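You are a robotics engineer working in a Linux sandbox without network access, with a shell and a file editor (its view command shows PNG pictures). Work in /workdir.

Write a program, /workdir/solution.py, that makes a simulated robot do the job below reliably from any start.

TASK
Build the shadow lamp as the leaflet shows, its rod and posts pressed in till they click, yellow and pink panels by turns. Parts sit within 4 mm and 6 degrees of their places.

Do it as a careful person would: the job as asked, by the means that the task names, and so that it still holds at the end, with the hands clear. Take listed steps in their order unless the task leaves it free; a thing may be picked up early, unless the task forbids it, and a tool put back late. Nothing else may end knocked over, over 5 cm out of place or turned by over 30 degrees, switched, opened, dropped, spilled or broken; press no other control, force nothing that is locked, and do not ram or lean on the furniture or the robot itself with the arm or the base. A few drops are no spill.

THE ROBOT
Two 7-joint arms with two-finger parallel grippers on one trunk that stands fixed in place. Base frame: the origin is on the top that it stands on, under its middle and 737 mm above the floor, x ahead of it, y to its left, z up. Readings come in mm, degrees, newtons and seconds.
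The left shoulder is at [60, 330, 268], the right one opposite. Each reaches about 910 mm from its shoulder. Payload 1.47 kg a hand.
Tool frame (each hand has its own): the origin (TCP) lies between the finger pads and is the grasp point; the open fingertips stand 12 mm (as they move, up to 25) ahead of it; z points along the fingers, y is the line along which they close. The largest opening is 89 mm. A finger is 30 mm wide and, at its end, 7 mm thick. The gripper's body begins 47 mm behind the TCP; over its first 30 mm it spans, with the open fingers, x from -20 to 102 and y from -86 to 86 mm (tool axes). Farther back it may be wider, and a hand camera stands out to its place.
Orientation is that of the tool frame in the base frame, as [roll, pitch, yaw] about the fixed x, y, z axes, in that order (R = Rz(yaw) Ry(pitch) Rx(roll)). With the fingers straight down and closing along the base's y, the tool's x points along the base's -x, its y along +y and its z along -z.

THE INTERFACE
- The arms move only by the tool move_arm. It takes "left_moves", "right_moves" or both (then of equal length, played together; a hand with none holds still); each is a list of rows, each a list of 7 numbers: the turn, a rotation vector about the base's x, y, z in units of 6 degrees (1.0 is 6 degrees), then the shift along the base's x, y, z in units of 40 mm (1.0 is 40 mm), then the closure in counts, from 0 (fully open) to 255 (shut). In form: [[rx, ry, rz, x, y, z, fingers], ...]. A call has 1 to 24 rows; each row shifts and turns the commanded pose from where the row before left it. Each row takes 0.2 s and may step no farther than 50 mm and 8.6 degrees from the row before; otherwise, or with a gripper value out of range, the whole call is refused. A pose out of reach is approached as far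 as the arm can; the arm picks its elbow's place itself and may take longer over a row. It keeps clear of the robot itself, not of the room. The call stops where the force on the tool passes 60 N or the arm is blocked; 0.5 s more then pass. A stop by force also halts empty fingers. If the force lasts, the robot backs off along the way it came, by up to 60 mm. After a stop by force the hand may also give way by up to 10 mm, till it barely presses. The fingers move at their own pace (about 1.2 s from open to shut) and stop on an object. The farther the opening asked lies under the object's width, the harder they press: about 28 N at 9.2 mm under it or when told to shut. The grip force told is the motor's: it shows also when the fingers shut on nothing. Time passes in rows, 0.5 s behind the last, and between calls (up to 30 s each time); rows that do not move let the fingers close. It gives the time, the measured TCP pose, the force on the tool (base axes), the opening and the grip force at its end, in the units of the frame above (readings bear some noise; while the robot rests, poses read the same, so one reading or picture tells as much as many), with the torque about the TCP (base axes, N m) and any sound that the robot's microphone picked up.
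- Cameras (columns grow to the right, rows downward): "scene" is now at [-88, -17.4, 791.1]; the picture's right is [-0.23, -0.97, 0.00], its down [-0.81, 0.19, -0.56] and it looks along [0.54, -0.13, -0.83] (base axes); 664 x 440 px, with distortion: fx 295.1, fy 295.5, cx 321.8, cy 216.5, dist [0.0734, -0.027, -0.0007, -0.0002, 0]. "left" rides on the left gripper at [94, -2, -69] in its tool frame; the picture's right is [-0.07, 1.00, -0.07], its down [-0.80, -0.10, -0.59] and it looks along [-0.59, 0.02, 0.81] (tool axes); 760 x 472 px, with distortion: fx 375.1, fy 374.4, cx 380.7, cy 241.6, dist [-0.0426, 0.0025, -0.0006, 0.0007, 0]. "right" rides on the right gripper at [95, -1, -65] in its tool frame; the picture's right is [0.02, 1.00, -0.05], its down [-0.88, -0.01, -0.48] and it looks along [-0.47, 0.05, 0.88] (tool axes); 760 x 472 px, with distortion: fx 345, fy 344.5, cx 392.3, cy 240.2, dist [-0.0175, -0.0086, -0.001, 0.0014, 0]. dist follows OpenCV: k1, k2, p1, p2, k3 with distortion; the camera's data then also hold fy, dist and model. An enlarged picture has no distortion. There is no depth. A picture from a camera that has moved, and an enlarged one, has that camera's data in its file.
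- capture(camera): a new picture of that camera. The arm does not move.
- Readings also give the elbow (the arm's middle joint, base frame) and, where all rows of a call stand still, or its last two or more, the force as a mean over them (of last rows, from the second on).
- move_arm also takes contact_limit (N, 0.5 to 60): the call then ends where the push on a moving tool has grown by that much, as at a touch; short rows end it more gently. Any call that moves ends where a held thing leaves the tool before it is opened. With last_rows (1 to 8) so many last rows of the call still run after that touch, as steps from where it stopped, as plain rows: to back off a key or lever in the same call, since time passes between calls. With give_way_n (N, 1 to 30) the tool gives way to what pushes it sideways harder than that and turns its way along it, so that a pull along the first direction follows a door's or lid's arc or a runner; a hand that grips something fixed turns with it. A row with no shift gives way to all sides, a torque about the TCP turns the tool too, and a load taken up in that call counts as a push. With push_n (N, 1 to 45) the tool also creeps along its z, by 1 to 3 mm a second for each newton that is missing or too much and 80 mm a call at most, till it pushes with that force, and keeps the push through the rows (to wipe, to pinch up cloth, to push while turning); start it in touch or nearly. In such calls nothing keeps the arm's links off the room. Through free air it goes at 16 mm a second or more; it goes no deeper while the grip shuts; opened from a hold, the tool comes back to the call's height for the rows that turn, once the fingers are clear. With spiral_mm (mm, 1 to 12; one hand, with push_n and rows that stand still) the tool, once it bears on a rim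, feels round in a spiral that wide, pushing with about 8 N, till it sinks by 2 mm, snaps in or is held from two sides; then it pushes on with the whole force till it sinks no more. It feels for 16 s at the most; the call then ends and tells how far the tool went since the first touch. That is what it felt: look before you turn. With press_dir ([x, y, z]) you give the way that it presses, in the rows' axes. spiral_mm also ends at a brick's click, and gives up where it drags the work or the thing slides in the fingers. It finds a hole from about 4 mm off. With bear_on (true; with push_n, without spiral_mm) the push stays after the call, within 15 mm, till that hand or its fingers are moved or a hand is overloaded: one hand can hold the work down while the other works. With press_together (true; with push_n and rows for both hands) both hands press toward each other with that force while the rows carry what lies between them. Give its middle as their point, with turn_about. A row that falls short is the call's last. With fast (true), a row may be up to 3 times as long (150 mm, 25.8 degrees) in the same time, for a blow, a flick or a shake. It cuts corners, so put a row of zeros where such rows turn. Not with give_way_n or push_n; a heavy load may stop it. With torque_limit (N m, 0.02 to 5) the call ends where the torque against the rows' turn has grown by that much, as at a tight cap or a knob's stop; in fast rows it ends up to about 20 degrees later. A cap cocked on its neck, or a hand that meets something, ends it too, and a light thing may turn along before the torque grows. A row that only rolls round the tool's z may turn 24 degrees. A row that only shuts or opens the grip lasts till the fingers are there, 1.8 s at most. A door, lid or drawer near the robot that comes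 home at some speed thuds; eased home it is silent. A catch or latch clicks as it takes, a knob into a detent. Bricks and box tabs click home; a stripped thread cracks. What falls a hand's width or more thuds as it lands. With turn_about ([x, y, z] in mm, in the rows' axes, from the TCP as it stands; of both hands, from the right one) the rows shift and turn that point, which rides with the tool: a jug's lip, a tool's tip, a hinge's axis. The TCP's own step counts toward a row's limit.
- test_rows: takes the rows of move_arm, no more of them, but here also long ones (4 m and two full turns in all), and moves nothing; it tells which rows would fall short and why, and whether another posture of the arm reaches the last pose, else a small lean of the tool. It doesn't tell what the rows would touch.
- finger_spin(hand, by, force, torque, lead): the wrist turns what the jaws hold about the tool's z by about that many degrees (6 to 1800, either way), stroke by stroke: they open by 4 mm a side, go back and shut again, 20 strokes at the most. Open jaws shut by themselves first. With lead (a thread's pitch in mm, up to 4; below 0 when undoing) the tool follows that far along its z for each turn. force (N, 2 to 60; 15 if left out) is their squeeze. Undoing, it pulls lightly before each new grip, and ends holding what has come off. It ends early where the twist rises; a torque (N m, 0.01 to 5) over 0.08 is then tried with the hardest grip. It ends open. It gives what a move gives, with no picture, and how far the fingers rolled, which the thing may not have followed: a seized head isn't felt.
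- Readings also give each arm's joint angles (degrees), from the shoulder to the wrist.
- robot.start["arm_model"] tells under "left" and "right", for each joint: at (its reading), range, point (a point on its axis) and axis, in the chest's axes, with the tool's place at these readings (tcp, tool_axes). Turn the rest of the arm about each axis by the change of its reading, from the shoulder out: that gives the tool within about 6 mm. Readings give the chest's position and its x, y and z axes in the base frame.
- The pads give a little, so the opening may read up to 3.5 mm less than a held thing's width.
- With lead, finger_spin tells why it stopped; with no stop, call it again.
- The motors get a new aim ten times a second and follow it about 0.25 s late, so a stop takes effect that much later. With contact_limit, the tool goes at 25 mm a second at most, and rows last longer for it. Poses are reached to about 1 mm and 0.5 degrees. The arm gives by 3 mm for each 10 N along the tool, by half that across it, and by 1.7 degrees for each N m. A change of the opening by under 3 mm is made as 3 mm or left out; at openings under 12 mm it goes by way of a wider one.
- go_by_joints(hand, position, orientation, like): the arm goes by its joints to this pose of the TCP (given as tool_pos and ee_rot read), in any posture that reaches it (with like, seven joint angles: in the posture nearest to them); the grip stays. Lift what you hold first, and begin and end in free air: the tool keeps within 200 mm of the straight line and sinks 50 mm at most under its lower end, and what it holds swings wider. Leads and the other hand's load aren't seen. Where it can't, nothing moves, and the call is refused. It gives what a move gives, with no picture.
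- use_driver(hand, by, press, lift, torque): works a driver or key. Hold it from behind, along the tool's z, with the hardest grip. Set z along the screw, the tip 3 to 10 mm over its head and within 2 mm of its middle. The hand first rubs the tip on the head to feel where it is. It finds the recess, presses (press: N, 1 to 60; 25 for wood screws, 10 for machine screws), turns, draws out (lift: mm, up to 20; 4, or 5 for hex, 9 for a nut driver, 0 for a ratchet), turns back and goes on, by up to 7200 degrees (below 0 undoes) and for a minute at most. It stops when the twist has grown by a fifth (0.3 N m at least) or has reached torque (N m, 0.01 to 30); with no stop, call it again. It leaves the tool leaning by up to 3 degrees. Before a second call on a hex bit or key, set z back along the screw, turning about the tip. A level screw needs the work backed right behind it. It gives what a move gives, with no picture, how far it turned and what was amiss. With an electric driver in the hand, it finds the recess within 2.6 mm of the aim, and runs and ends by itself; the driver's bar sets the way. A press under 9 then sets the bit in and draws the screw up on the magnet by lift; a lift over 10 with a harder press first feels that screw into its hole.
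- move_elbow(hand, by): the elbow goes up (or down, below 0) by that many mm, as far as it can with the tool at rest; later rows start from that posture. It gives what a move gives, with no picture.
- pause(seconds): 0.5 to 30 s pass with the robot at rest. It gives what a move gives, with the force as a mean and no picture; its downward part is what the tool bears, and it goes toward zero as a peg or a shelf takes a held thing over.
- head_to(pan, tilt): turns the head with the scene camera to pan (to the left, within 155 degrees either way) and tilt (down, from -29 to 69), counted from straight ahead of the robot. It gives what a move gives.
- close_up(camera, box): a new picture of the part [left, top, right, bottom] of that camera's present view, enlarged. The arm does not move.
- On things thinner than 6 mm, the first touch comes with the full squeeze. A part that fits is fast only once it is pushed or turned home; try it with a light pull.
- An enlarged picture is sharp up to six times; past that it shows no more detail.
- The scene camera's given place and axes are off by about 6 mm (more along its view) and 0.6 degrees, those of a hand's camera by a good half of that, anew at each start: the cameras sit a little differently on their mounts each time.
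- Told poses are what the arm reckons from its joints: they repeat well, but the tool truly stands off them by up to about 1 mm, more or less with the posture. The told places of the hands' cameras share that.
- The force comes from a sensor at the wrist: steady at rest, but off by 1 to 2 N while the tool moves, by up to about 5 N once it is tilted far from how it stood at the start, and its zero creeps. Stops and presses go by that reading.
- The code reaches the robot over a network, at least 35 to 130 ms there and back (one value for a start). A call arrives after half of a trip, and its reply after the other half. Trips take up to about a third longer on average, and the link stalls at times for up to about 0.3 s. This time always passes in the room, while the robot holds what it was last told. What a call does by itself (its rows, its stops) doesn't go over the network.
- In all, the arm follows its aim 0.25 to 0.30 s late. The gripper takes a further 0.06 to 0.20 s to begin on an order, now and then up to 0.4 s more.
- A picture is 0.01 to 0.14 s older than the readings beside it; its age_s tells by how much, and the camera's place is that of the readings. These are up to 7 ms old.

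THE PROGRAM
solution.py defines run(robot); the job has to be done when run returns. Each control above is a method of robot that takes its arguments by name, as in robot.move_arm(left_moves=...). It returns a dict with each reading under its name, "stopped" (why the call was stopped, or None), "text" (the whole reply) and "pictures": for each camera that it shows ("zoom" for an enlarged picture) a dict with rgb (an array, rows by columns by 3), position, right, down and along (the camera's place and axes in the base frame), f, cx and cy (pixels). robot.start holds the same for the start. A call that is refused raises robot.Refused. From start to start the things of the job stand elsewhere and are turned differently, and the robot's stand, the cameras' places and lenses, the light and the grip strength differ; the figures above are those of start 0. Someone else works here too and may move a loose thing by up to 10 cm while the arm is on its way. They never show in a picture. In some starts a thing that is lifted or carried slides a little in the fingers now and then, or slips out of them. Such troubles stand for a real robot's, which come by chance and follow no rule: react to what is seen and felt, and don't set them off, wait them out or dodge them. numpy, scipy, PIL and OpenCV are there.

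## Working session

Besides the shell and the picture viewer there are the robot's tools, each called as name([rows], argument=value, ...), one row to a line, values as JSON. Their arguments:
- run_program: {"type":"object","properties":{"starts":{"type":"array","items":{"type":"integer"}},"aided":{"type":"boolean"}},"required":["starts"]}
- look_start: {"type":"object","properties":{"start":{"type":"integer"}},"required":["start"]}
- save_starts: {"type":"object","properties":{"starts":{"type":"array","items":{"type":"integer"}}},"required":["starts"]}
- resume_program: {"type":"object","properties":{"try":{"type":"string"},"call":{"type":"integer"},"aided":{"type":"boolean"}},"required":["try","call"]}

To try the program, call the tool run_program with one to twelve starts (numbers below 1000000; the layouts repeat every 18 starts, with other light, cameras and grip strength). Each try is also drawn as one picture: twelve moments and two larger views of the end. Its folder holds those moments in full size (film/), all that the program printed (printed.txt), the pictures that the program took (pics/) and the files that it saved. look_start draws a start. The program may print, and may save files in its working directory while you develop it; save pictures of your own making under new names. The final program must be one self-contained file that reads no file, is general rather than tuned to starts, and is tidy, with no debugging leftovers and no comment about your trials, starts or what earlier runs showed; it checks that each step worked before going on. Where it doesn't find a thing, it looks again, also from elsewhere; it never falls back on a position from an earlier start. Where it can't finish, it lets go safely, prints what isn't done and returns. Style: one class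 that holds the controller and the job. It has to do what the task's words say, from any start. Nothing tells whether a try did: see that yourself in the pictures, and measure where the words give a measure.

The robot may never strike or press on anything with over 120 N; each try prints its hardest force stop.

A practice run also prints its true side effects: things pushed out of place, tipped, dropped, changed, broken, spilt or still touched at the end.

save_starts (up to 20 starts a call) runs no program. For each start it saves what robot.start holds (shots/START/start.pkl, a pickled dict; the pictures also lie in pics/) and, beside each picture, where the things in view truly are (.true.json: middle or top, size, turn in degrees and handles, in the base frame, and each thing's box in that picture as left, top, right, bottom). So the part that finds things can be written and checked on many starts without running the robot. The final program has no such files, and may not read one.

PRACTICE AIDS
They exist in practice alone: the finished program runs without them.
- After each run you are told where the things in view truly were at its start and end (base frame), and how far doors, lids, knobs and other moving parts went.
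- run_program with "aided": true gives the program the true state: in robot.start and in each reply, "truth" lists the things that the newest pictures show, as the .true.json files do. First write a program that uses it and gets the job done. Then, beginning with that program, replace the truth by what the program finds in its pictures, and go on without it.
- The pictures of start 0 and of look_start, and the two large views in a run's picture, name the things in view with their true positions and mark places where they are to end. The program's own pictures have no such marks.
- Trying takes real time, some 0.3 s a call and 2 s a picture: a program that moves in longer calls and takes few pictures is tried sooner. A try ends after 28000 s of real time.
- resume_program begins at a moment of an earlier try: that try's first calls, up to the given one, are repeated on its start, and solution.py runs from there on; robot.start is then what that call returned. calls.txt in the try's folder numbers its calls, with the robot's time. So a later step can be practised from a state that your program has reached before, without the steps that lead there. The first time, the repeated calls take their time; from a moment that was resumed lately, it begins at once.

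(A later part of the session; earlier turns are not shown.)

```bash
cd /workdir && cat tmp/mk.sh && tmp/mk.sh final && wc -l solution.py && sed -n 1,520p solution.py
```

```text
#!/bin/bash
# mk.sh            -> dev build ; mk.sh final ; mk.sh RUNDIR CALL -> resume build
cd /workdir
cat src/[a-y]_*.py > solution.py
if [ "$1" != final ]; then cat tmp/dev.py >> solution.py; fi
if [ -n "$2" ]; then python -c "
import base64;print('_CALL=${3:-$2};_REC=${3:-0};_STATE=',base64.b85encode(open('runs/$1/state$2.pkl','rb').read()))" >> solution.py; fi
python -m py_compile solution.py && echo built
built
1769 solution.py
"""Builds the shadow lamp: rod, light ring, drum, posts, yellow panels, pink panels, roof.

Lengths are in mm and poses are 4 x 4 matrices in the robot's base frame. A part's own frame has
its origin under its middle and z up, as it stands in the lamp.
"""
import itertools
from types import SimpleNamespace as Record

import cv2
import numpy as np
from scipy.spatial import cKDTree
from scipy.spatial.transform import Rotation

HANDS = ('right', 'left')
ORIGIN = np.zeros(3)
UP = np.array([0.0, 0.0, 1.0])
FINGERS_DOWN = np.diag([1.0, -1.0, -1.0])
FACES = 16
FINGERTIP = 23.6


# ---------------------------------------------------------------- geometry

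def rotation(vector):
    return Rotation.from_rotvec(vector, degrees=True).as_matrix()


def turn_vector(matrix):
    return Rotation.from_matrix(matrix).as_rotvec(degrees=True)


def about_z(degrees):
    return rotation(np.multiply.outer(degrees, UP))


def unit(v):
    return v / np.maximum(np.linalg.norm(v, axis=-1, keepdims=True), 1e-12)


def polar(radius, degrees, z=0.0):
    a = np.radians(degrees)
    return np.array([radius * np.cos(a), radius * np.sin(a), z])


def bearing(v):
    return np.degrees(np.arctan2(v[..., 1], v[..., 0]))


def wrap(degrees, period=360.0):
    return (degrees + period / 2) % period - period / 2


def angle_between(a, b):
    return np.degrees(np.arccos(np.clip((unit(a) * unit(b)).sum(-1), -1, 1)))


def swing(a, b):
    """The shortest turn that takes direction a to direction b, as a rotation vector."""
    return unit(np.cross(a, b)) * angle_between(a, b)


def frame(turn=np.eye(3), place=ORIGIN):
    turn, place = np.asarray(turn), np.asarray(place)
    pose = np.zeros(np.broadcast_shapes(turn.shape[:-2], place.shape[:-1]) + (4, 4))
    pose[..., :3, :3], pose[..., :3, 3], pose[..., 3, 3] = turn, place, 1
    return pose


def inverse(pose):
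    return np.linalg.inv(pose)


def apply(pose, points):
    points = np.asarray(points, float)
    if points.ndim == 1:
        return pose[..., :3, :3] @ points + pose[..., :3, 3]
    return points @ np.swapaxes(pose[..., :3, :3], -1, -2) + pose[..., None, :3, 3]


def shifted(pose, by):
    return frame(place=by) @ pose


def raised(pose, by):
    return shifted(pose, UP * by)


def at_least(pose, height):
    return raised(pose, max(0.0, height - pose[2, 3]))


def twist(x):
    """The pose of a turn (degrees, the first three numbers) and a shift (the last three)."""
    x = np.asarray(x, float)
    return frame(rotation(x[..., :3]), x[..., 3:])


def tool_turn(yaw, tilt=0.0):
    """Fingers down with the camera toward yaw, then swung toward the camera's side by tilt."""
    return about_z(yaw) @ rotation(np.multiply.outer(tilt, [0, -1.0, 0])) @ FINGERS_DOWN


def combinations(*values):
    return [v.ravel() for v in np.meshgrid(*[np.asarray(v, float) for v in values], indexing='ij')]


def segment(a, b, n):
    """Points and tangents along a straight edge."""
    a, b = np.asarray(a, float), np.asarray(b, float)
    t = (np.arange(n)[:, None] + 0.5) / n
    return np.hstack([a + t * (b - a), np.tile(unit(b - a), (n, 1))])


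def circle(centre, radius, n, turn=np.eye(3)):
    """Points and tangents along a round edge, level unless it is turned."""
    a = np.arange(n) * 2 * np.pi / n
    c, s, o = np.cos(a), np.sin(a), np.zeros(n)
    return np.hstack([centre + radius * np.c_[c, s, o] @ turn.T, np.c_[-s, c, o] @ turn.T])


def cone(centre, r0, z0, r1, z1, sides=FACES):
    """An upright frustum as half spaces: rows of normal and offset."""
    a = (np.arange(FACES) % sides + 0.5) * 2 * np.pi / sides
    k = np.cos(np.pi / sides)
    out = np.c_[np.cos(a), np.sin(a), np.zeros(FACES)]
    normals = unit(out * (z1 - z0) + UP * k * (r0 - r1))
    offsets = (normals * (centre + out * k * r0 + UP * z0)).sum(1)
    return np.vstack([np.c_[normals, offsets], [0, 0, 1, z1], [0, 0, -1, -z0]])


def block(centre, half, turn=np.eye(3)):
    """A box as half spaces, with as many rows as a frustum has."""
    normals = np.vstack([turn.T, -turn.T])
    return np.c_[normals, normals @ centre + np.tile(half, 2)][np.arange(FACES + 2) % 6]


def solids_at(pose, solids):
    normals = solids[..., :3] @ pose[:3, :3].T
    return np.dstack([normals, solids[..., 3] + normals @ pose[:3, 3]])


def hidden(points, eye, solids, skin=0.25):
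    """Which of the points the solids hide from the eye."""
    rays, covered = np.float32(points - eye).T, np.zeros(len(points), bool)
    for solid in solids:
        room = np.float32(solid[:, 3] - skin - solid[:, :3] @ eye)
        closing = np.float32(solid[:, :3]) @ rays / np.copysign(np.abs(room) + 1e-6, room)[:, None]
        enter, leave = closing[room < 0].min(0, initial=np.inf), closing[room >= 0].max(0, initial=1)
        covered |= enter > leave
    return covered


# ---------------------------------------------------------------- the parts' shapes

COLUMNS = dict(edges=6, prints=6, rounds=5, balls=4)


def merged(*shapes, **more):
    """One shape of several: sharp edges, printed edges, round walls, solids and covering balls."""
    pieces = [vars(s) for s in shapes] + [more]
    shape = Record(**{key: np.vstack([np.reshape(p.get(key, ()), (-1, width)) for p in pieces])
                      for key, width in COLUMNS.items()})
    shape.solids = np.vstack([np.reshape(p.get('solids', ()), (-1, FACES + 2, 4)) for p in pieces])
    return shape


def scaled(shape, s):
    return Record(edges=shape.edges * [s, s, s, 1, 1, 1], prints=shape.prints * [s, s, s, 1, 1, 1],
                  rounds=shape.rounds * [s, s, s, s, 1], solids=shape.solids * [1, 1, 1, s],
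                  balls=shape.balls * s)


def placed(shape, pose):
    """An upright shape as it stands at a pose, without its prints."""
    return merged(edges=np.c_[apply(pose, shape.edges[:, :3]), shape.edges[:, 3:] @ pose[:3, :3].T],
                  rounds=np.c_[apply(pose, shape.rounds[:, :3]), shape.rounds[:, 3:]],
                  solids=solids_at(pose, shape.solids))


def lathe(profile, rims, centre=ORIGIN, n=20):
    """A turned body from its (radius, height) profile; rims lists the corners that show."""
    rounds, solids, balls = [], [], []
    for (r0, z0), (r1, z1) in zip(profile, profile[1:]):
        if z1 > z0:
            solids.append(cone(centre, r0, z0, r1, z1))
            for r, _, z in segment([r0, 0, z0], [r1, 0, z1], int((z1 - z0) / 6) + 2)[:, :3]:
                rounds.append([*centre[:2], z, r, (r1 - r0) / (z1 - z0)])
                if r < 6:
                    balls.append([*centre[:2], z, r])
                else:
                    balls += [[*p[:3], 4] for p in circle(centre + UP * z, r - 3.5, int(r * 0.7))]
    edges = [circle(centre + UP * profile[i][1], profile[i][0], n) for i in rims]
    return merged(edges=edges, rounds=rounds, solids=solids, balls=balls)


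def slab(centre, half, turn=np.eye(3), step=7):
    counts = [int(2 * h / step) + 1 for h in half]
    cells = np.transpose(combinations(*[(np.arange(n) + 0.5) / n * 2 - 1 for n in counts]))
    radius = np.linalg.norm(np.divide(half, counts)) * 0.9
    return merged(solids=block(np.asarray(centre, float), half, turn),
                  balls=np.c_[centre + cells * half @ turn.T, np.full(len(cells), radius)])


def socket(centre, outer, mouth, bore):
    wall = lathe([(outer, 9.4), (outer, 21.7)], [], centre)
    return merged(wall, edges=[circle(centre + UP * z, r, 20)
                               for r, z in ((outer, 23.2), (mouth, 23.2), (bore, 21.7))])


def base_shape():
    pieces = [socket(ORIGIN, 8.66, 4.46, 2.96)]
    for a in range(0, 360, 60):
        turn = about_z(a + 30)
        pieces.append(merged(socket(polar(75, a), 9.45, 6.4, 4.88),
                             edges=segment(polar(92.6, a, 9.4), polar(92.6, a + 60, 9.4), 16)))
        for side in (-1, 1):
            lines = [segment(turn @ [64.95 + side * w, -25, z], turn @ [64.95 + side * w, 25, z], 8)
                     for w, z in ((6.05, 25.1), (2.05, 23.0))]
            pieces.append(merged(slab(turn @ [64.95 + side * 4.05, 0, 11.5], [2, 27, 11.5], turn, 9),
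                                 solids=block(turn @ [64.95 + side * 5, 0, 12.5], [1, 27, 12.5], turn),
                                 edges=lines))
    plate = [[*polar(r, a, 3), 6] for r in (25, 50, 76) for a in np.arange(0, 360, 500 / r)]
    return merged(*pieces, solids=cone(ORIGIN, 92.6, 0, 92.6, 9.4, 6), balls=plate)


def ring_shape():
    return merged(lathe([(20.1, 0), (20.1, 15.4)], [0, 1], n=40), edges=circle(UP * 15.4, 3.55, 20),
                  balls=[[*polar(12.5, a, 18), 3] for a in range(0, 360, 30)])


def drum_shape():
    return merged(lathe([(41.6, 0), (41.6, 68)], [0, 1], n=48),
                  lathe([(8.65, 68), (8.65, 83.4), (6.7, 85.4)], [1]), edges=circle(UP * 68, 40.6, 48))


def panel_shape():
    corners = np.array([[-26.8, 0, 0], [26.8, 0, 0], [26.8, 0, 136.5], [-26.8, 0, 136.5]])
    face, upright = np.array([0, 2.0, 0]), rotation([90, 0, 0])
    edges, prints = [], []
    for a, b in zip(corners, np.roll(corners, 1, axis=0)):
        edges.append(segment(a - face * 0.7, a + face * 0.7, 5))
        inward = 3.4 * unit(np.cross(face, b - a))
        for f in (face, -face):
            edges.append(segment(a + f, b + f, int(np.linalg.norm(b - a) / 7)))
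            prints.append(segment(a + f + inward, b + f + inward, int(np.linalg.norm(b - a) / 12)))
    for centre in [f + UP * z for f in (face, -face) for z in (36.95, 68.25, 99.55)]:
        prints.append(circle(centre, 4.1, 8, upright))
        for k in range(4):
            petal = circle(centre + upright @ polar(8.2, 90 * k), 5.8, 12, upright)
            prints.append(petal[np.array([-2, 0, 2]) + 3 * k])
    return merged(slab(UP * 68.25, [26.8, 2, 68.25], step=6), edges=np.vstack(edges),
                  prints=np.vstack(prints))


def roof_shape():
    pieces = [lathe([(9.3, 27.6), (10.6, 33.5), (10.6, 49), (5.8, 55.8)], [2, 3])]
    for a in range(0, 360, 60):
        corner, turn = polar(75, a), about_z(a + 30)
        spoke = segment(polar(68, a, 7), polar(10, a, 30), 9)[:, :3]
        lines = [segment(turn @ [x, -27, z], turn @ [x, 27, z], 8)
                 for x in (59.45, 70.45) for z in (0, 7.2)]
        pieces.append(merged(lathe([(10.1, 0), (10.1, 7.2)], [1], corner, 14),
                             edges=circle(corner + UP * 7.2, 3.8, 14), balls=np.c_[spoke, [4] * 9]))
        pieces.append(merged(slab(turn @ [64.95, 0, 3.6], [5.5, 35, 3.6], turn, 8), edges=lines))
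    return merged(*pieces)


def stand_shape():
    edges = [segment([-19, y, 18], [19, y, 18], 8) for y in (-8.5, -3, 3, 8.5)]
    for x, side in itertools.product((-19, 19), (-1, 1)):
        edges += [segment([x, 3 * side, 18], [x, 8.5 * side, 18], 3), segment([x, 8.5 * side, 2], [x, 8.5 * side, 18], 3)]
    return merged(slab(UP * 9, [19, 8.5, 9]), edges=np.vstack(edges))


def fingers_shape(opening):
    """The outline of the wide open fingers, as their own hand's camera sees it."""
    w = opening / 2 + 0.35
    lines = [([-15.7, w, -8], [-15.7, w, 8]), ([-11, w, 11.8], [11, w, 11.8]),
             ([15, w + 3, 10.5], [15, w + 6, 10.5]), ([15, w + 6.9, -8], [15, w + 6.9, 8])]
    edges = np.vstack([segment(a, b, 12) for a, b in lines])
    return merged(edges=[edges, edges * [1, -1, 1, 1, -1, 1]])


BOARD = np.array([340, 156])
BOARD_THICKNESS = 12
STICKS = ('rod', 'post')
SLENDER = ('rod', 'post', 'panel')
SHAPES = dict(
    base=base_shape(), ring=ring_shape(), drum=drum_shape(), panel=panel_shape(), roof=roof_shape(),
    stand=stand_shape(), rod=lathe([(2.85, 0), (2.85, 115.1), (1.0, 120.1)], [0, 2], n=14),
    post=lathe([(4.4, 0), (4.8, 1.5), (4.8, 144), (3.3, 144), (3.3, 152.5), (1.2, 157.5)], [0, 2, 5], n=16),
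    holder=merged(lathe([(11.9, 0), (11.9, 29.3)], [1]), edges=circle(UP * 29.3, 4.85, 16)))


# How many there are of each kind, and how much of its outline must show for one to count as found.
KIT = dict(base=(1, 0.42), roof=(1, 0.46), drum=(1, 0.42), ring=(1, 0.32), panel=(6, 0.46), post=(6, 0.32),
           rod=(1, 0.34), holder=(7, 0.26), stand=(6, 0.35))


# ---------------------------------------------------------------- seeing

CELL = 1.5
COARSE_TO_FINE = [8, 6, 4, 3, 2, 1.4, 1, 0.7, 0.5, 0.4]


def make_view(picture, correction=np.eye(4), solids=merged().solids, slack=1e-4):
    """A picture with its camera's pose, true to within slack, and the solids (fingers) before it."""
    axes = np.transpose([picture['right'], picture['down'], picture['along']])
    return Record(image=np.asarray(picture['rgb']), blurred={}, solids=solids, slack=slack,
                  pose=frame(axes, picture['position']) @ correction, dist=picture.get('dist'),
                  focal=np.array([picture['f'], picture.get('fy', picture['f'])]),
                  centre=np.array([picture['cx'], picture['cy']]) - 0.5)


def blurred(view, sigma):
    if sigma not in view.blurred:
        view.blurred[sigma] = cv2.GaussianBlur(view.image.astype(np.float32), (0, 0), sigma)
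    return view.blurred[sigma]


def project(view, points):
    q = (np.asarray(points, float) - view.pose[:3, 3]) @ view.pose[:3, :3]
    depth = np.maximum(q[..., 2], 1.0)
    x, y = q[..., 0] / depth, q[..., 1] / depth
    if view.dist is not None:
        k1, k2, p1, p2 = view.dist[:4]
        r2 = np.minimum(x * x + y * y, 2.6)
        g = 1 + k1 * r2 + k2 * r2 * r2 + 2 * np.clip(p1 * y + p2 * x, -0.1, 0.1)
        x, y = x * g + p2 * r2, y * g + p1 * r2
    return np.stack([x, y], -1) * view.focal + view.centre


def in_picture(view, pixels, border=3):
    return ((pixels > border) & (pixels < np.array(view.image.shape[1::-1]) - 1 - border)).all(-1)


def sample(image, pixels):
    flat = pixels.reshape(-1, 2).astype(np.float32)
    padded = np.vstack([flat, np.zeros((-len(flat) % 1024 + 1024, 2), np.float32)])
    out = cv2.remap(image, padded.reshape(-1, 1024, 2), None, cv2.INTER_LINEAR,
                    borderMode=cv2.BORDER_REPLICATE)
    return out.reshape((-1,) + image.shape[2:])[:len(flat)].reshape(pixels.shape[:-1] + image.shape[2:])


def chroma(colours):
    return (colours + 4.0) / (colours + 4.0).sum(-1, keepdims=True)


def outline(shape, eye):
    """Points and tangents of the edges and silhouettes that an eye sees, in the shape's frame."""
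    rows = [shape.edges]
    if abs(eye[1]) > 0.12 * np.linalg.norm(eye):
        rows.append(shape.prints)
    centres, radii, slopes = shape.rounds[:, :3], shape.rounds[:, 3], shape.rounds[:, 4]
    e = eye - centres
    cosine = (radii + slopes * e[:, 2]) / np.maximum(np.hypot(e[:, 0], e[:, 1]), 1e-6)
    for side in (-1, 1):
        a = np.arctan2(e[:, 1], e[:, 0]) + side * np.arccos(np.clip(cosine, -1, 1))
        out = np.c_[np.cos(a), np.sin(a), 0 * a]
        rows.append(np.c_[centres + radii[:, None] * out,
                          unit(slopes[:, None] * out + UP)][np.abs(cosine) < 0.97])
    rows = np.vstack(rows)
    return rows[~hidden(rows[:, :3], eye, shape.solids)]


def in_sight(view, points, others, skin=0.1):
    """Which points the picture shows, with neither fingers nor the other parts before them."""
    eye, pixels = view.pose[:3, 3], project(view, points)
    seen = in_picture(view, pixels) & ~hidden(points, eye, view.solids)
    for other in others:
        spread = project(view, apply(other.pose, other.shape.edges[:, :3]))
        near = seen & ((pixels > spread.min(0) - 15) & (pixels < spread.max(0) + 15)).all(1)
        if near.any():
            seen[near] = ~hidden(points[near], eye, solids_at(other.pose, other.shape.solids), skin)
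    return seen


def probe(view, shape, pose, others, reach):
    """The picture's edges to both sides of each outline point: their offsets and their weights."""
    eye = view.pose[:3, 3]
    rows = outline(shape, apply(inverse(pose), eye))
    rows = rows[in_sight(view, apply(pose, rows[:, :3]), others)]
    if len(rows) < 4:
        return None
    points = apply(pose, rows[:, :3])
    pixels = project(view, points)
    along = unit(project(view, points + 0.1 * rows[:, 3:] @ pose[:3, :3].T) - pixels)
    across = along[:, ::-1] * [-1, 1]
    density = view.focal[0] / ((points - eye) @ view.pose[:3, 2])
    step = np.maximum(0.5, reach * density / 4)
    blur = 0.8 * 2.0 ** np.clip(np.round(np.log2(np.median(step))), 0, 2)
    offsets = step[:, None] * np.arange(-13, 14)
    lines = pixels[:, None] + offsets[..., None] * across[:, None]
    a, b, c = (sample(blurred(view, blur), lines + k * 1.5 * blur * along[:, None]) for k in (-1, 0, 1))
    mean = (a + b + c) / 3
    rise = np.linalg.norm(mean[:, 2:] - mean[:, :-2], axis=2) * blur / (2 * step[:, None])
    before, peak, after = rise[:, :-2], rise[:, 1:-1], rise[:, 2:]
    strength = (peak - np.linalg.norm(c - a, axis=2)[:, 2:-2] / 2 - 0.3).clip(0)
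    strength *= (peak >= before) & (peak > after)
    between = np.clip(0.5 * (before - after) / np.minimum(before - 2 * peak + after, -1e-6), -1, 1)
    slope = ((project(view, points[:, None] + 0.1 * np.eye(3)) - pixels[:, None]) * across[:, None]).sum(2)
    offsets = (offsets[:, 2:-2] + between * step[:, None]) / density[:, None]
    weights, width = strength / (strength + 5), np.maximum(reach, 0.7 / density)
    return Record(points=points, slope=10 * slope / density[:, None], offsets=offsets, weights=weights,
                  width=width, votes=(weights * np.exp(-0.5 * (offsets / width[:, None]) ** 2)).sum(1))


def fit(shape, pose, views, leeway, reaches, others=(), anchor=None, pivot=None):
    """Moves a shape from the expected pose until its outline lies on the pictures' edges.

    leeway tells how far it may be turned and shifted, about the anchor's axes, and how many percent
    larger it may be. With a pivot (in the camera's frame), the camera's turn about it is found too.
    """
    anchor = pose if anchor is None else anchor
    seat = [1e-4] * 6 if pivot is None else [0.25, 0.25, 0.2, 0.15, 0.15, 0.3]
    hinge = frame(place=ORIGIN if pivot is None else pivot)
    slack = np.repeat([view.slack for view in views], 3)
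    prior = np.r_[(list(leeway) + [1e-4])[:7], seat, slack] ** -2.0
    x = np.zeros(len(prior))
    found = Record(pose=pose, support=0.0, count=0, size=1.0, seat=np.eye(4), strain=0.0)
    for reach in reaches:
        body, probes, blocks = scaled(shape, found.size), [], []
        for i, view in enumerate(views):
            own = slice(13 + 3 * i, 16 + 3 * i)
            camera = view.pose @ found.seat @ frame(place=x[own])
            p = probe(Record(**{**vars(view), 'pose': camera}), body, found.pose, others, reach)
            if p:
                rows = np.zeros((len(p.points), len(x)))
                rows[:, :3] = np.radians(np.cross(p.points - apply(anchor, x[3:6]), p.slope)) @ anchor[:3, :3]
                rows[:, 3:6] = p.slope @ anchor[:3, :3]
                rows[:, 6] = ((p.points - found.pose[:3, 3]) * p.slope).sum(1) / 100
                rows[:, 7:10] = -np.radians(np.cross(p.points - (camera @ hinge)[:3, 3], p.slope)) @ camera[:3, :3]
                rows[:, 10:13] = rows[:, own] = -p.slope @ camera[:3, :3]
                probes.append(p)
                blocks.append(rows)
        if not probes:
            break
        jacobian, start = np.vstack(blocks), x.copy()
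        offsets, weights, width = (np.concatenate([getattr(p, key) for p in probes])
                                   for key in ('offsets', 'weights', 'width'))
        for _ in range(6):
            misses = offsets - (jacobian @ (x - start))[:, None]
            votes = weights * np.exp(-0.5 * (misses / width[:, None]) ** 2) + 1e-12
            total = votes.sum(1)
            trust = total / (total + 0.12)
            weighted = jacobian.T * (trust / width ** 2)
            x = x + np.linalg.solve(weighted @ jacobian + np.diag(prior),
                                    weighted @ ((votes * misses).sum(1) / total) - prior * x)
        found = Record(pose=anchor @ twist(x[:6]) @ inverse(anchor) @ pose, size=1 + x[6] / 100,
                       seat=hinge @ twist(x[7:13]) @ inverse(hinge), count=len(trust),
                       support=trust.sum() / (len(trust) + 4), strain=np.sqrt((prior * x * x)[:6].sum()))
    return found


def refit(shape, pose, views, leeway, others, anchor=None):
    """Fits a shape that is either just where it is expected or a few mm from there."""
    return best(fit(shape, pose, views, leeway, COARSE_TO_FINE[first:] + [0.3], others, anchor=anchor)
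                for first in (3, 5, 7))


def likeness(shape, pose, views, others):
    """How clearly the pictures show a shape's outline just at this pose."""
    probes = [probe(view, shape, pose, others, 0.3 + 0.4 * view.slack) for view in views]
    votes = np.concatenate([p.votes for p in probes if p] + [np.zeros(4)])
    return np.mean(1.5 * votes / (votes + 0.5))


def likeliest(shape, fits, views, others):
    """The fit that the pictures bear out best; in doubt the first."""
    return fits[np.argmax([likeness(shape, found.pose, views, others) + 0.02 * (found is fits[0]) for found in fits])]


def fit_in_hand(part, tool, views, others):
    """Fits a part that is in the fingers: where it was, slid from there, or turned between the pads."""
    pads = tool @ frame(place=UP * 12)

    def attempt(slide, tilt, turn, leeway, reaches):
        guess = pads @ twist([0, tilt, 0, 0, 0, 0]) @ inverse(pads) @ tool @ part.held @ frame(about_z(turn))
        return fit(part.shape, raised(guess, -slide), views, leeway, reaches + [1.4, 1, 0.7, 0.5, 0.3, 0.2],
                   others, anchor=pads)

    fits = [attempt(0, 0, 0, [0.3, 0.7, 0.05, 0.3, 0.4, 0.3], [])]
    if part.kind == 'roof':
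        fits += [attempt(2, 0, turn, [1, 2, 3, 0.5, 0.5, 2], [3, 2]) for turn in range(-25, 31, 5)]
    else:
        fits += [attempt(slide, tilt, 0, [0.3, 0.7, 0.05, 0.3, 0.4, 0.6], [])
                 for slide, tilt in [(s, 0) for s in range(-6, 26, 2)] + [(0, t) for t in (-6, -3, 3, 6)]]
    if best(fits).support < 0.55:
        fits += [attempt(slide, tilt, 0, [1, 3, 0.3, 2, 0.5, 3], [3, 2])
                 for slide in (0, 6, 12, 18) for tilt in range(-24, 25, 6)]
    return likeliest(part.shape, fits, views, others)


def edge_field(image):
    """Edge directions as doubled angles, of length one where an edge is clear."""
    gx, gy = (cv2.Sobel(image, -1, dx, 1 - dx, scale=1 / 8) for dx in (1, 0))
    xx, yy, xy = (np.einsum('ijk,ijk->ij', a, b) for a, b in ((gx, gx), (gy, gy), (gx, gy)))
    return np.dstack([yy - xx, -2 * xy]) / (xx + yy + 12)[..., None]


def open_to_view(view, points):
    """Pixels of a grid of points, and which of them lie in the picture and clear of the fingers."""
    pixels, coarse = project(view, points), points[::6, ::6]
    covered = hidden(coarse.reshape(-1, 3), view.pose[:3, 3], view.solids, -2).reshape(coarse.shape[:2])
    return pixels, in_picture(view, pixels) & (cv2.resize(np.float32(covered), points.shape[1::-1]) == 0)


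def level_edges(views, grid, height):
    """The edges that the views agree on in a level plane over the grid."""
    total, count = 0.0, 1.0
    for view in views:
        pixels, seen = open_to_view(view, grid + UP * height)
        total = total + edge_field(sample(blurred(view, 0.8), pixels)) * seen[..., None]
        count = count + seen[..., None]
    return np.float32(total / count)


def upright_edges(views, grid, radius, low, high):
    """How well the views agree on an upright cylinder's two sides at each point of the grid."""
    total, count = 0.0, 1.0
```

```bash
cd /workdir && sed -n 520,900p solution.py
```

```text
    total, count = 0.0, 1.0
    for view in views:
        field = edge_field(blurred(view, 0.8))
        away = (grid - view.pose[:3, 3]) * [1, 1, 0]
        beside = unit(np.cross(away, UP)) * radius
        seen = np.linalg.norm(away, axis=2) > 50
        seen &= open_to_view(view, grid + UP * low)[1] & open_to_view(view, grid + UP * high)[1]
        sides = []
        for side in (-1, 1):
            foot, top = (project(view, (grid + side * beside + UP * z)[seen]) for z in (low, high))
            dx, dy = unit(top - foot).T
            mean = sum(sample(field, foot + t * (top - foot)) for t in np.linspace(0, 1, 10)) / 10
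            sides.append(mean[:, 0] * (dx * dx - dy * dy) + mean[:, 1] * 2 * dx * dy)
        score = np.zeros(seen.shape)
        score[seen] = 0.7 * np.min(sides, axis=0) + 0.3 * np.max(sides, axis=0)
        total, count = total + score, count + seen
    return np.float32(total / count)


def top_view(views, grid):
    """The colours that most views see at the grid's points."""
    layers = []
    for view in views:
        pixels, seen = open_to_view(view, grid)
        layers.append(np.where(seen[..., None], sample(blurred(view, 0.8), pixels), np.inf))
    layers = np.sort(layers, axis=0)
    middle = np.take_along_axis(layers, np.isfinite(layers).sum(0, keepdims=True) // 2, axis=0)[0]
    return np.float32(np.nan_to_num(middle, posinf=0))


def stamped(score, offsets, weights):
    """The weighted mean of a map over offsets (mm) from each of its cells."""
    cells = np.round(offsets[:, :2] / CELL).astype(int)
    half = np.abs(cells).max()
    kernel = np.zeros((2 * half + 1, 2 * half + 1), np.float32)
    np.add.at(kernel, (half + cells[:, 1], half + cells[:, 0]), np.divide(weights, len(cells)))
    return cv2.filter2D(score, -1, kernel, borderType=cv2.BORDER_CONSTANT)


def matched(field, edges, pose):
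    """How well level edges at a pose fit an edge field, when shifted to each of its cells."""
    offsets, angles = apply(pose, edges[:, :3]), 2 * np.radians(bearing(edges[:, 3:] @ pose[:3, :3].T))
    return stamped(field[..., 0], offsets, np.cos(angles)) + stamped(field[..., 1], offsets, np.sin(angles))


def peaks(board, grid, poses, maps, count):
    """Poses at the highest peaks of the maps, of which there is one for each pose on the board."""
    maps = np.array(maps)
    top = maps.max(0)
    rows, columns = np.nonzero(top >= cv2.dilate(top, np.ones((5, 5))))
    order = np.argsort(-top[rows, columns])[:count]
    return [frame(board[:3, :3], grid[r, c]) @ poses[maps[:, r, c].argmax()]
            for r, c in zip(rows[order], columns[order])]


def standing_guesses(kind, shape, size, views, board, grid):
    """Likely poses of the parts of one kind that stand upright on the board."""
    if kind in STICKS:
        radius, top = (4.8, 140) if kind == 'post' else (2.85, 113)
        return peaks(board, grid, [np.eye(4)], [upright_edges(views, grid, radius * size, 40, top * size)], 26)
    height, symmetry, count = dict(base=(23.2, 60, 2), roof=(7.2, 60, 3), drum=(68, 1, 3), ring=(15.4, 1, 2),
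                                   holder=(29.3, 1, 18), stand=(18, 180, 60), panel=(136.5, 180, 24))[kind]
    field = level_edges(views, grid, height * size)
    edges = shape.edges[np.abs(shape.edges[:, 2] - height * size) < 2.5]
    poses = frame(about_z(np.arange(0, symmetry, 3)))
    maps = [matched(field, edges, pose) for pose in poses]
    if kind == 'panel':
        sides = upright_edges(views, grid, 0, 25, 130 * size)
        for score, pose in zip(maps, poses):
            a, b = (stamped(sides, apply(pose, [[x * size, 0, 0]]), 1) for x in (-26, 26))
            score += np.minimum(a, b) + (a + b) / 2
    return peaks(board, grid, poses, maps, count)


def white_spots(colours, board, grid):
    white = cv2.blur(colours.min(2), (15, 15))
    around = np.uint8(np.abs(np.hypot(*np.mgrid[-24:25, -24:25]) - 23) < 1)
    return peaks(board, grid, [np.eye(4)], [white - cv2.dilate(white, around)], 2)


def leaning_guesses(level_guesses):
    """Poses at the guesses: on the board, beside it and leaning on its edge."""
    leans = [twist([*polar(20, a), 0, 0, -5]) for a in range(0, 360, 90)]
    return [pose @ lean for pose in level_guesses
            for lean in [np.eye(4), frame(place=-BOARD_THICKNESS * UP)] + leans]


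def edge_rays(view):
    """The sight rays to both ends of each long straight edge in a picture."""
    detector = cv2.createLineSegmentDetector(cv2.LSD_REFINE_STD, 0.8, 0.8, 1.2)
    found = [detector.detect(np.ascontiguousarray(view.image[..., c]))[0] for c in range(3)]
    ends = np.vstack([f.reshape(-1, 2, 2) for f in found if f is not None] + [30 * np.eye(2)[None]])
    ends = ends[np.linalg.norm(ends[:, 1] - ends[:, 0], axis=1) > 28]
    ends = ends[distinct(ends.reshape(-1, 4), 5, 400)]
    flat = cv2.undistortPoints((ends.reshape(-1, 1, 2) - view.centre) / view.focal, np.eye(3), np.array(view.dist))
    return unit(np.c_[flat[:, 0], np.ones(len(flat))] @ view.pose[:3, :3].T).reshape(-1, 2, 3)


def distinct(rows, radius, count):
    """The indices of the first rows that lie no nearer than the radius to an earlier one of them."""
    left, kept = np.arange(len(rows)), []
    while len(left) and len(kept) < count:
        kept.append(left[0])
        left = left[np.linalg.norm(rows[left] - rows[left[0]], axis=1) > radius]
    return kept


def agreement(views, points, tangents):
    """How well the views' edges run along each row of points."""
    total, count = 0.0, 1.0
    for view in views:
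        if 'edges' not in view.blurred:
            view.blurred['edges'] = edge_field(blurred(view, 0.8))
        pixels = project(view, points)
        dx, dy = np.moveaxis(unit(project(view, points + tangents) - pixels), -1, 0)
        field, seen = sample(view.blurred['edges'], pixels), in_picture(view, pixels)
        total = total + (seen * (field[..., 0] * (dx * dx - dy * dy) + field[..., 1] * 2 * dx * dy)).mean(-1)
        count = count + seen.mean(-1)
    return total / count


def straight_edges(views, board, known):
    """Both ends of the straight edges over the table that the views agree on and no known ball covers."""
    rays, lines = [edge_rays(view) for view in views], []
    for (first, a), (second, b) in itertools.permutations(zip(views, rays), 2):
        eye, other = first.pose[:3, 3], second.pose[:3, 3]
        normals = unit(np.cross(b[:, 0], b[:, 1]))
        slant = np.einsum('iek,jk->ije', a, normals)
        depth = (normals @ (other - eye))[:, None] / np.copysign(np.abs(slant) + 1e-9, slant)
        i, j = np.nonzero(((np.abs(slant) > 0.2) & (depth > 150) & (depth < 560)).all(2))
        ends = eye + depth[i, j, :, None] * a[i]
        chord = b[j, 1] - b[j, 0]
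        along = np.einsum('iek,ik->ie', unit(ends - other) - b[j, :1], chord) / (chord ** 2).sum(1)[:, None]
        lines.append(ends[np.diff(along.clip(0, 1))[:, 0] > 0.6 * np.maximum(1, np.diff(along)[:, 0])])
    lines = np.vstack(lines)
    on_board, length = apply(inverse(board), lines), np.linalg.norm(lines[:, 1] - lines[:, 0], axis=1)
    lines = lines[(np.abs(on_board - UP * 80) < [520, 340, 97]).all((1, 2)) & (length > 35) & (length < 165)]
    points = lines[:, :1] + np.linspace(0.05, 0.95, 12)[:, None] * np.diff(lines, axis=1)
    distances, nearest = cKDTree(known[:, :3]).query(points, 2)
    new = (distances < known[nearest, 3] + 5).any(2).mean(1) < 0.6
    lines, points = lines[new], points[new]
    lines = lines[np.argsort(-agreement(views, points, unit(np.diff(lines, axis=1))))]
    lines = lines[distinct(np.sort(lines, axis=1).reshape(-1, 6), 8, 900)]
    way = unit(np.diff(lines, axis=1))[:, None]
    points = lines.mean(1)[:, None, None] + np.linspace(-200, 200, 80).reshape(20, 4, 1) * way
    goes_on = agreement(views, points, way)
    goes_on = goes_on > 0.45 * goes_on[:, 9:11].mean(1, keepdims=True)
    length = 20 * (goes_on[:, 10:].cumprod(1) + goes_on[:, 9::-1].cumprod(1)).sum(1)
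    return lines[length < 200][:300]


def is_tinted(shape, pose, views):
    """Whether the views show the warm colours of wood, brass or lamp paper where the shape would be."""
    points = apply(pose, shape.balls[:, :3])
    colours = np.vstack([sample(view.image, project(view, points)) for view in views])
    return np.mean(colours[:, 1:].min(1) < 0.68 * colours[:, 0]) > 0.55


def fallen_guesses(kind, shape, lines, views):
    """Likely poses of a part of this kind whose side is one of the straight edges."""
    rows = outline(shape, np.array([0, 400, 60.0]))
    rows = rows[::1 + len(rows) // 90]
    radius = shape.edges[:, 0].max()
    length = shape.edges[shape.edges[:, 0] > 0.95 * radius, 2].max() if kind != 'rod' else shape.edges[:, 2].max()
    poses, scores = [], []
    for a, b in lines:
        near = nearest_views(views, (a + b) / 2, 5)
        spare = max(0, length - np.linalg.norm(b - a))
        slides = np.arange(-2, spare + 5, 3) if kind in STICKS else (0, spare)
        roll, side, slide = combinations(range(-80, 81, 10) if kind == 'panel' else [0], (-1, 1), slides)
        tries = []
        for foot, head in [(a, b), (b, a)][:1 if kind == 'panel' else 2]:
            z = unit(head - foot)
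            x = unit(np.cross(np.mean([view.pose[:3, 3] for view in near], axis=0) - foot, z))
            tries.append(frame(np.c_[x, np.cross(z, x), z] @ about_z(roll), foot)
                         @ frame(place=np.c_[side * radius, 0 * side, -slide]))
        tries = np.vstack(tries)
        score = agreement(near, apply(tries, rows[:, :3]), rows[:, 3:] @ np.swapaxes(tries[:, :3, :3], 1, 2))
        if is_tinted(shape, tries[score.argmax()], near):
            poses.append(tries[score.argmax()])
            scores.append(score.max())
    poses = np.reshape(poses, (-1, 4, 4))[np.argsort(scores)[::-1]]
    return list(poses[distinct(apply(poses, [ORIGIN, UP * length]).reshape(-1, 6), 9, 30)])


def nearest_views(views, point, count):
    views = [view for view in views if in_picture(view, project(view, point))] or views
    return sorted(views, key=lambda view: np.linalg.norm(view.pose[:3, 3] - point))[:count]


def pinkness(panel, views, others):
    """Blue's share against green's on a panel's paper."""
    spots = np.transpose(combinations([-19, 19], [-2.2, 2.2], range(30, 125, 10)))
    colours = [sample(view.image, project(view, points[in_sight(view, points, others)]))
               for view in views for points in [apply(panel.pose, spots)]
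               if abs(unit(apply(inverse(panel.pose), view.pose[:3, 3]))[1]) > 0.15]
    colours = np.vstack(colours + [[100, 100, 70]]) + 1.0
    return np.median(colours[:, 2] / colours[:, 1])


def own_support(part, views, others):
    """How much of a part's outline shows where no other part can account for the edges."""
    votes = [np.zeros(40)]
    for view in nearest_views(views, middle_of(part), 10):
        p = probe(view, part.shape, part.pose, (), 0.6)
        if p:
            votes.append(p.votes[in_sight(view, 3 * p.points - 2 * view.pose[:3, 3], others, -1.5)])
    votes = np.concatenate(votes)
    return np.mean(votes / (votes + 0.12))


def middle_of(part):
    return apply(part.pose, UP * part.shape.edges[:, 2].max() / 2)


def end_for_end(part):
    return part.pose @ twist([180, 0, 0, 0, 0, part.shape.edges[:, 2].max()])


def is_lying(part):
    return part.kind in SLENDER and part.pose[2, 2] < 0.7


def overlap(a, b):
    """Whether part a would be within part b; parts that stand upright don't even touch."""
    upright = min(a.pose[2, 2], b.pose[2, 2]) > 0.999
    balls = a.shape.balls[a.shape.balls[:, 2] >= upright * np.median(a.shape.balls[:, 2])]
    least = (2 if upright else -4.5) if a.kind in STICKS else (-4 if upright else -6.5)
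    return load_gap(a.pose[None], balls, balls_at(b.pose, b.shape.balls))[0] < least


def find_board(view):
    """Where the red base and the wooden board under it roughly are, from the head's picture."""
    cell = 4
    x, y = np.meshgrid(np.arange(0, 1100, cell), np.arange(-700, 700, cell))
    grid = np.dstack([x, y, 0.0 * x + 20])
    hue = chroma(sample(blurred(view, 0.8), project(view, grid)))
    r = np.hypot(*np.mgrid[-30:31, -30:31]) * cell
    disc, band = r < 70, (r > 100) & (r < 120)
    red = cv2.filter2D(np.clip(hue[..., 0] - hue[..., 1], 0.1, 0.35), -1, disc / disc.sum() - band / band.sum())
    row, column = np.unravel_index(red.argmax(), red.shape)
    base = grid[row, column] * [1, 1, 0]
    wood = np.median(hue[np.abs(np.linalg.norm(grid - base, axis=2) - 114) < 12], axis=0)
    wooden = np.float32(np.exp(-0.5 * ((hue - wood) ** 2).sum(2) / 0.04 ** 2))
    boards = []
    for angle in range(0, 180, 2):
        warp = cv2.getRotationMatrix2D((float(column), float(row)), angle, 1)
        warp[:, 2] += [150 - column, 150 - row]
        cover = cv2.blur(cv2.warpAffine(wooden, warp, (300, 300)), tuple(2 * BOARD // cell))[120:180, 120:180]
        j, i = np.unravel_index(cover.argmax(), cover.shape)
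        boards.append((cover.max(), frame(about_z(angle), base) @ frame(place=np.array([i - 30, j - 30, 0]) * cell)))
    return base, max(boards, key=lambda b: b[0])[1]


def best(fits):
    return max(fits, key=lambda found: found.support)


# ---------------------------------------------------------------- the robot's build

def arm_posture(shoulder, poses):
    """How an arm with its elbow up holds these tool poses."""
    x, z = poses[..., :3, 0], poses[..., :3, 2]
    flange = poses[..., :3, 3] - 247 * z - shoulder
    forearm = unit(unit(flange * [1, 1, 0]) - 0.3 * UP)
    crank = unit(forearm - (forearm * z).sum(-1, keepdims=True) * z)
    wrist = flange - 76 * crank
    spin = np.arctan2((np.cross(x, crank) * z).sum(-1), (crank * x).sum(-1))
    return Record(stretch=np.linalg.norm(wrist, axis=-1), spin=np.degrees(spin), bearing=bearing(flange),
                  radius=(wrist * unit(flange * [1, 1, 0])).sum(-1), height=wrist[..., 2],
                  bend=angle_between(forearm, z))


def upper_arm(shoulder, poses):
    """Points within the upper arm, which bulges to its right, as it stands for each tool pose."""
    arm = arm_posture(shoulder, poses)
    cosine = (arm.stretch ** 2 + 298 ** 2 - 351 ** 2) / (2 * 298 * arm.stretch)
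    lean = np.degrees(np.arctan2(arm.radius, arm.height) - np.arccos(cosine.clip(-1, 1))) - 10
    link = frame(about_z(arm.bearing) @ rotation(np.multiply.outer(lean, [0, 1.0, 0])), shoulder)
    return apply(link, [[0, -85, 100], [0, -85, 140], [0, -85, 180], [20, 0, 220], [45, 0, 270]])


def reach_margin(shoulder, poses):
    """How far tool poses lie inside the arm's range; below zero they are outside."""
    arm = arm_posture(shoulder, poses)
    return np.min([640 - arm.stretch, arm.stretch - 190, arm.radius - 110,
                   2 * (155 - np.abs(arm.spin)), 2 * (arm.bend - 15), 2 * (135 - arm.bend)], axis=0)


def sweep(shoulder, start, goal, step):
    """Poses from start to goal, turning the way round that the last joint allows."""
    swings = [swing(-UP, pose[:3, 2]) for pose in (start, goal)]
    yaws = [bearing(rotation(-s) @ pose[:3, 0]) for s, pose in zip(swings, (start, goal))]
    shift = goal[:3, 3] - start[:3, 3]
    short = wrap(yaws[1] - yaws[0])
    for turn in (short, short - np.copysign(360, short)):
        angle = abs(turn) + np.linalg.norm(swings[1] - swings[0])
        n = int(max(np.linalg.norm(shift) / step, angle / 8.2)) + 1
        t = np.arange(1, n + 1)[:, None] / n
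        turns = rotation(swings[0] + t * (swings[1] - swings[0])) @ tool_turn(yaws[0] + t[:, 0] * turn)
        poses = frame(turns, start[:3, 3] + t * shift)
        spins = arm_posture(shoulder, np.vstack([start[None], poses])).spin
        if abs(short) < 20 or np.abs(np.diff(spins)).max() < 180:
            break
    return poses


def steps_along(poses):
    poses = np.array(poses)
    turns = turn_vector(poses[1:, :3, :3] @ np.swapaxes(poses[:-1, :3, :3], 1, 2))
    return np.c_[turns, np.diff(poses[:, :3, 3], axis=0)]


def within_reach(shoulder, poses):
    """The poses, each drawn toward the shoulder or pushed from it as far as the arm needs."""
    poses = np.array(poses)
    for _ in range(80):
        arm = arm_posture(shoulder, poses)
        way = 1.0 * ((arm.stretch < 200) | (arm.radius < 115)) - (arm.stretch > 641)
        if not way.any():
            break
        poses[..., :3, 3] += 3 * way[..., None] * about_z(arm.bearing)[..., 0]
    return poses


def drawn_back(opening):
    """How far the fingertips stand behind the place that they have when shut."""
    return np.interp(opening, [45, 58, 75, 89], [0, 1.9, 6, 11.6])


def hand_boxes(opening):
    """The hand as boxes in its tool frame, fingers first: rows of middle and half size."""
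    w, back = opening / 2, drawn_back(opening)
    finger = [(15, w, w + 7, -19, FINGERTIP), (9.5, w + 7, w + 14, -19, 13), (10, w, w + 21, -19, -3),
              (15, w, w + 33, -36, -19), (15, w, 55 + 0.85 * w, -50, -36)]
    spans = [(-x, x, *sorted([side * y0, side * y1]), z0 - back, z1 - back)
             for x, y0, y1, z0, z1 in finger for side in (-1, 1)]
    spans += [(-24, 24, -55 - 0.7 * w, 55 + 0.7 * w, -77, -47), (-33, 33, -55, 55, -120, -77),
              (-40, 40, -55, 55, -160, -120), (-60, 0, -32, 32, -128, -83), (-55, 55, -55, 55, -340, -160),
              (66, 116, -23, 23, -112, -57), (0, 90, -20, 20, -130, -66)]
    spans = np.reshape(spans, (-1, 3, 2))
    return np.hstack([spans.mean(2), np.diff(spans)[..., 0] / 2])


def hand_solids(tool, opening, count):
    return solids_at(tool, np.array([block(b[:3], b[3:]) for b in hand_boxes(opening)[:count]]))


def hand_balls(tool, opening):
    return balls_at(tool, merged(*[slab(b[:3], b[3:], step=max(7, b[3:].min())) for b in hand_boxes(opening)]).balls)


def hand_bottom(poses, opening):
    """The lowest point of each of the hand's boxes, at each pose."""
    boxes = hand_boxes(opening)
    return apply(poses, boxes[:, :3])[..., 2] - np.abs(poses[:, 2, :3]) @ boxes[:, 3:].T


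def hand_gap(poses, opening, balls):
    """The least distance, up to 40 mm, between the hand at each pose and the balls."""
    local = np.float32(apply(inverse(poses), balls[:, :3]))
    radii = np.broadcast_to(np.float32(balls[:, 3]), local.shape[:2])
    near = (np.abs(local - np.float32([28, 0, -158])) < np.float32([128, 135, 222]) + radii[..., None]).all(2)
    gaps = np.full(near.shape, 40, np.float32)
    points, least = local[near], np.inf
    for box in np.float32(hand_boxes(opening)):
        least = np.minimum(least, ((np.abs(points - box[:3]) - box[3:]).clip(0) ** 2).sum(1))
    gaps[near] = np.sqrt(least) - radii[near]
    return gaps.min(1, initial=40)


def load_gap(poses, load, balls):
    """The least distance, up to 40 mm, between balls that ride at each pose and the fixed balls."""
    distances, nearest = cKDTree(balls[:, :3]).query(apply(poses, load[:, :3]))
    return (distances - balls[nearest, 3] - load[:, 3]).min(1).clip(None, 40)


def balls_at(pose, balls):
    return np.c_[apply(pose, balls[:, :3]), balls[:, 3]]
```

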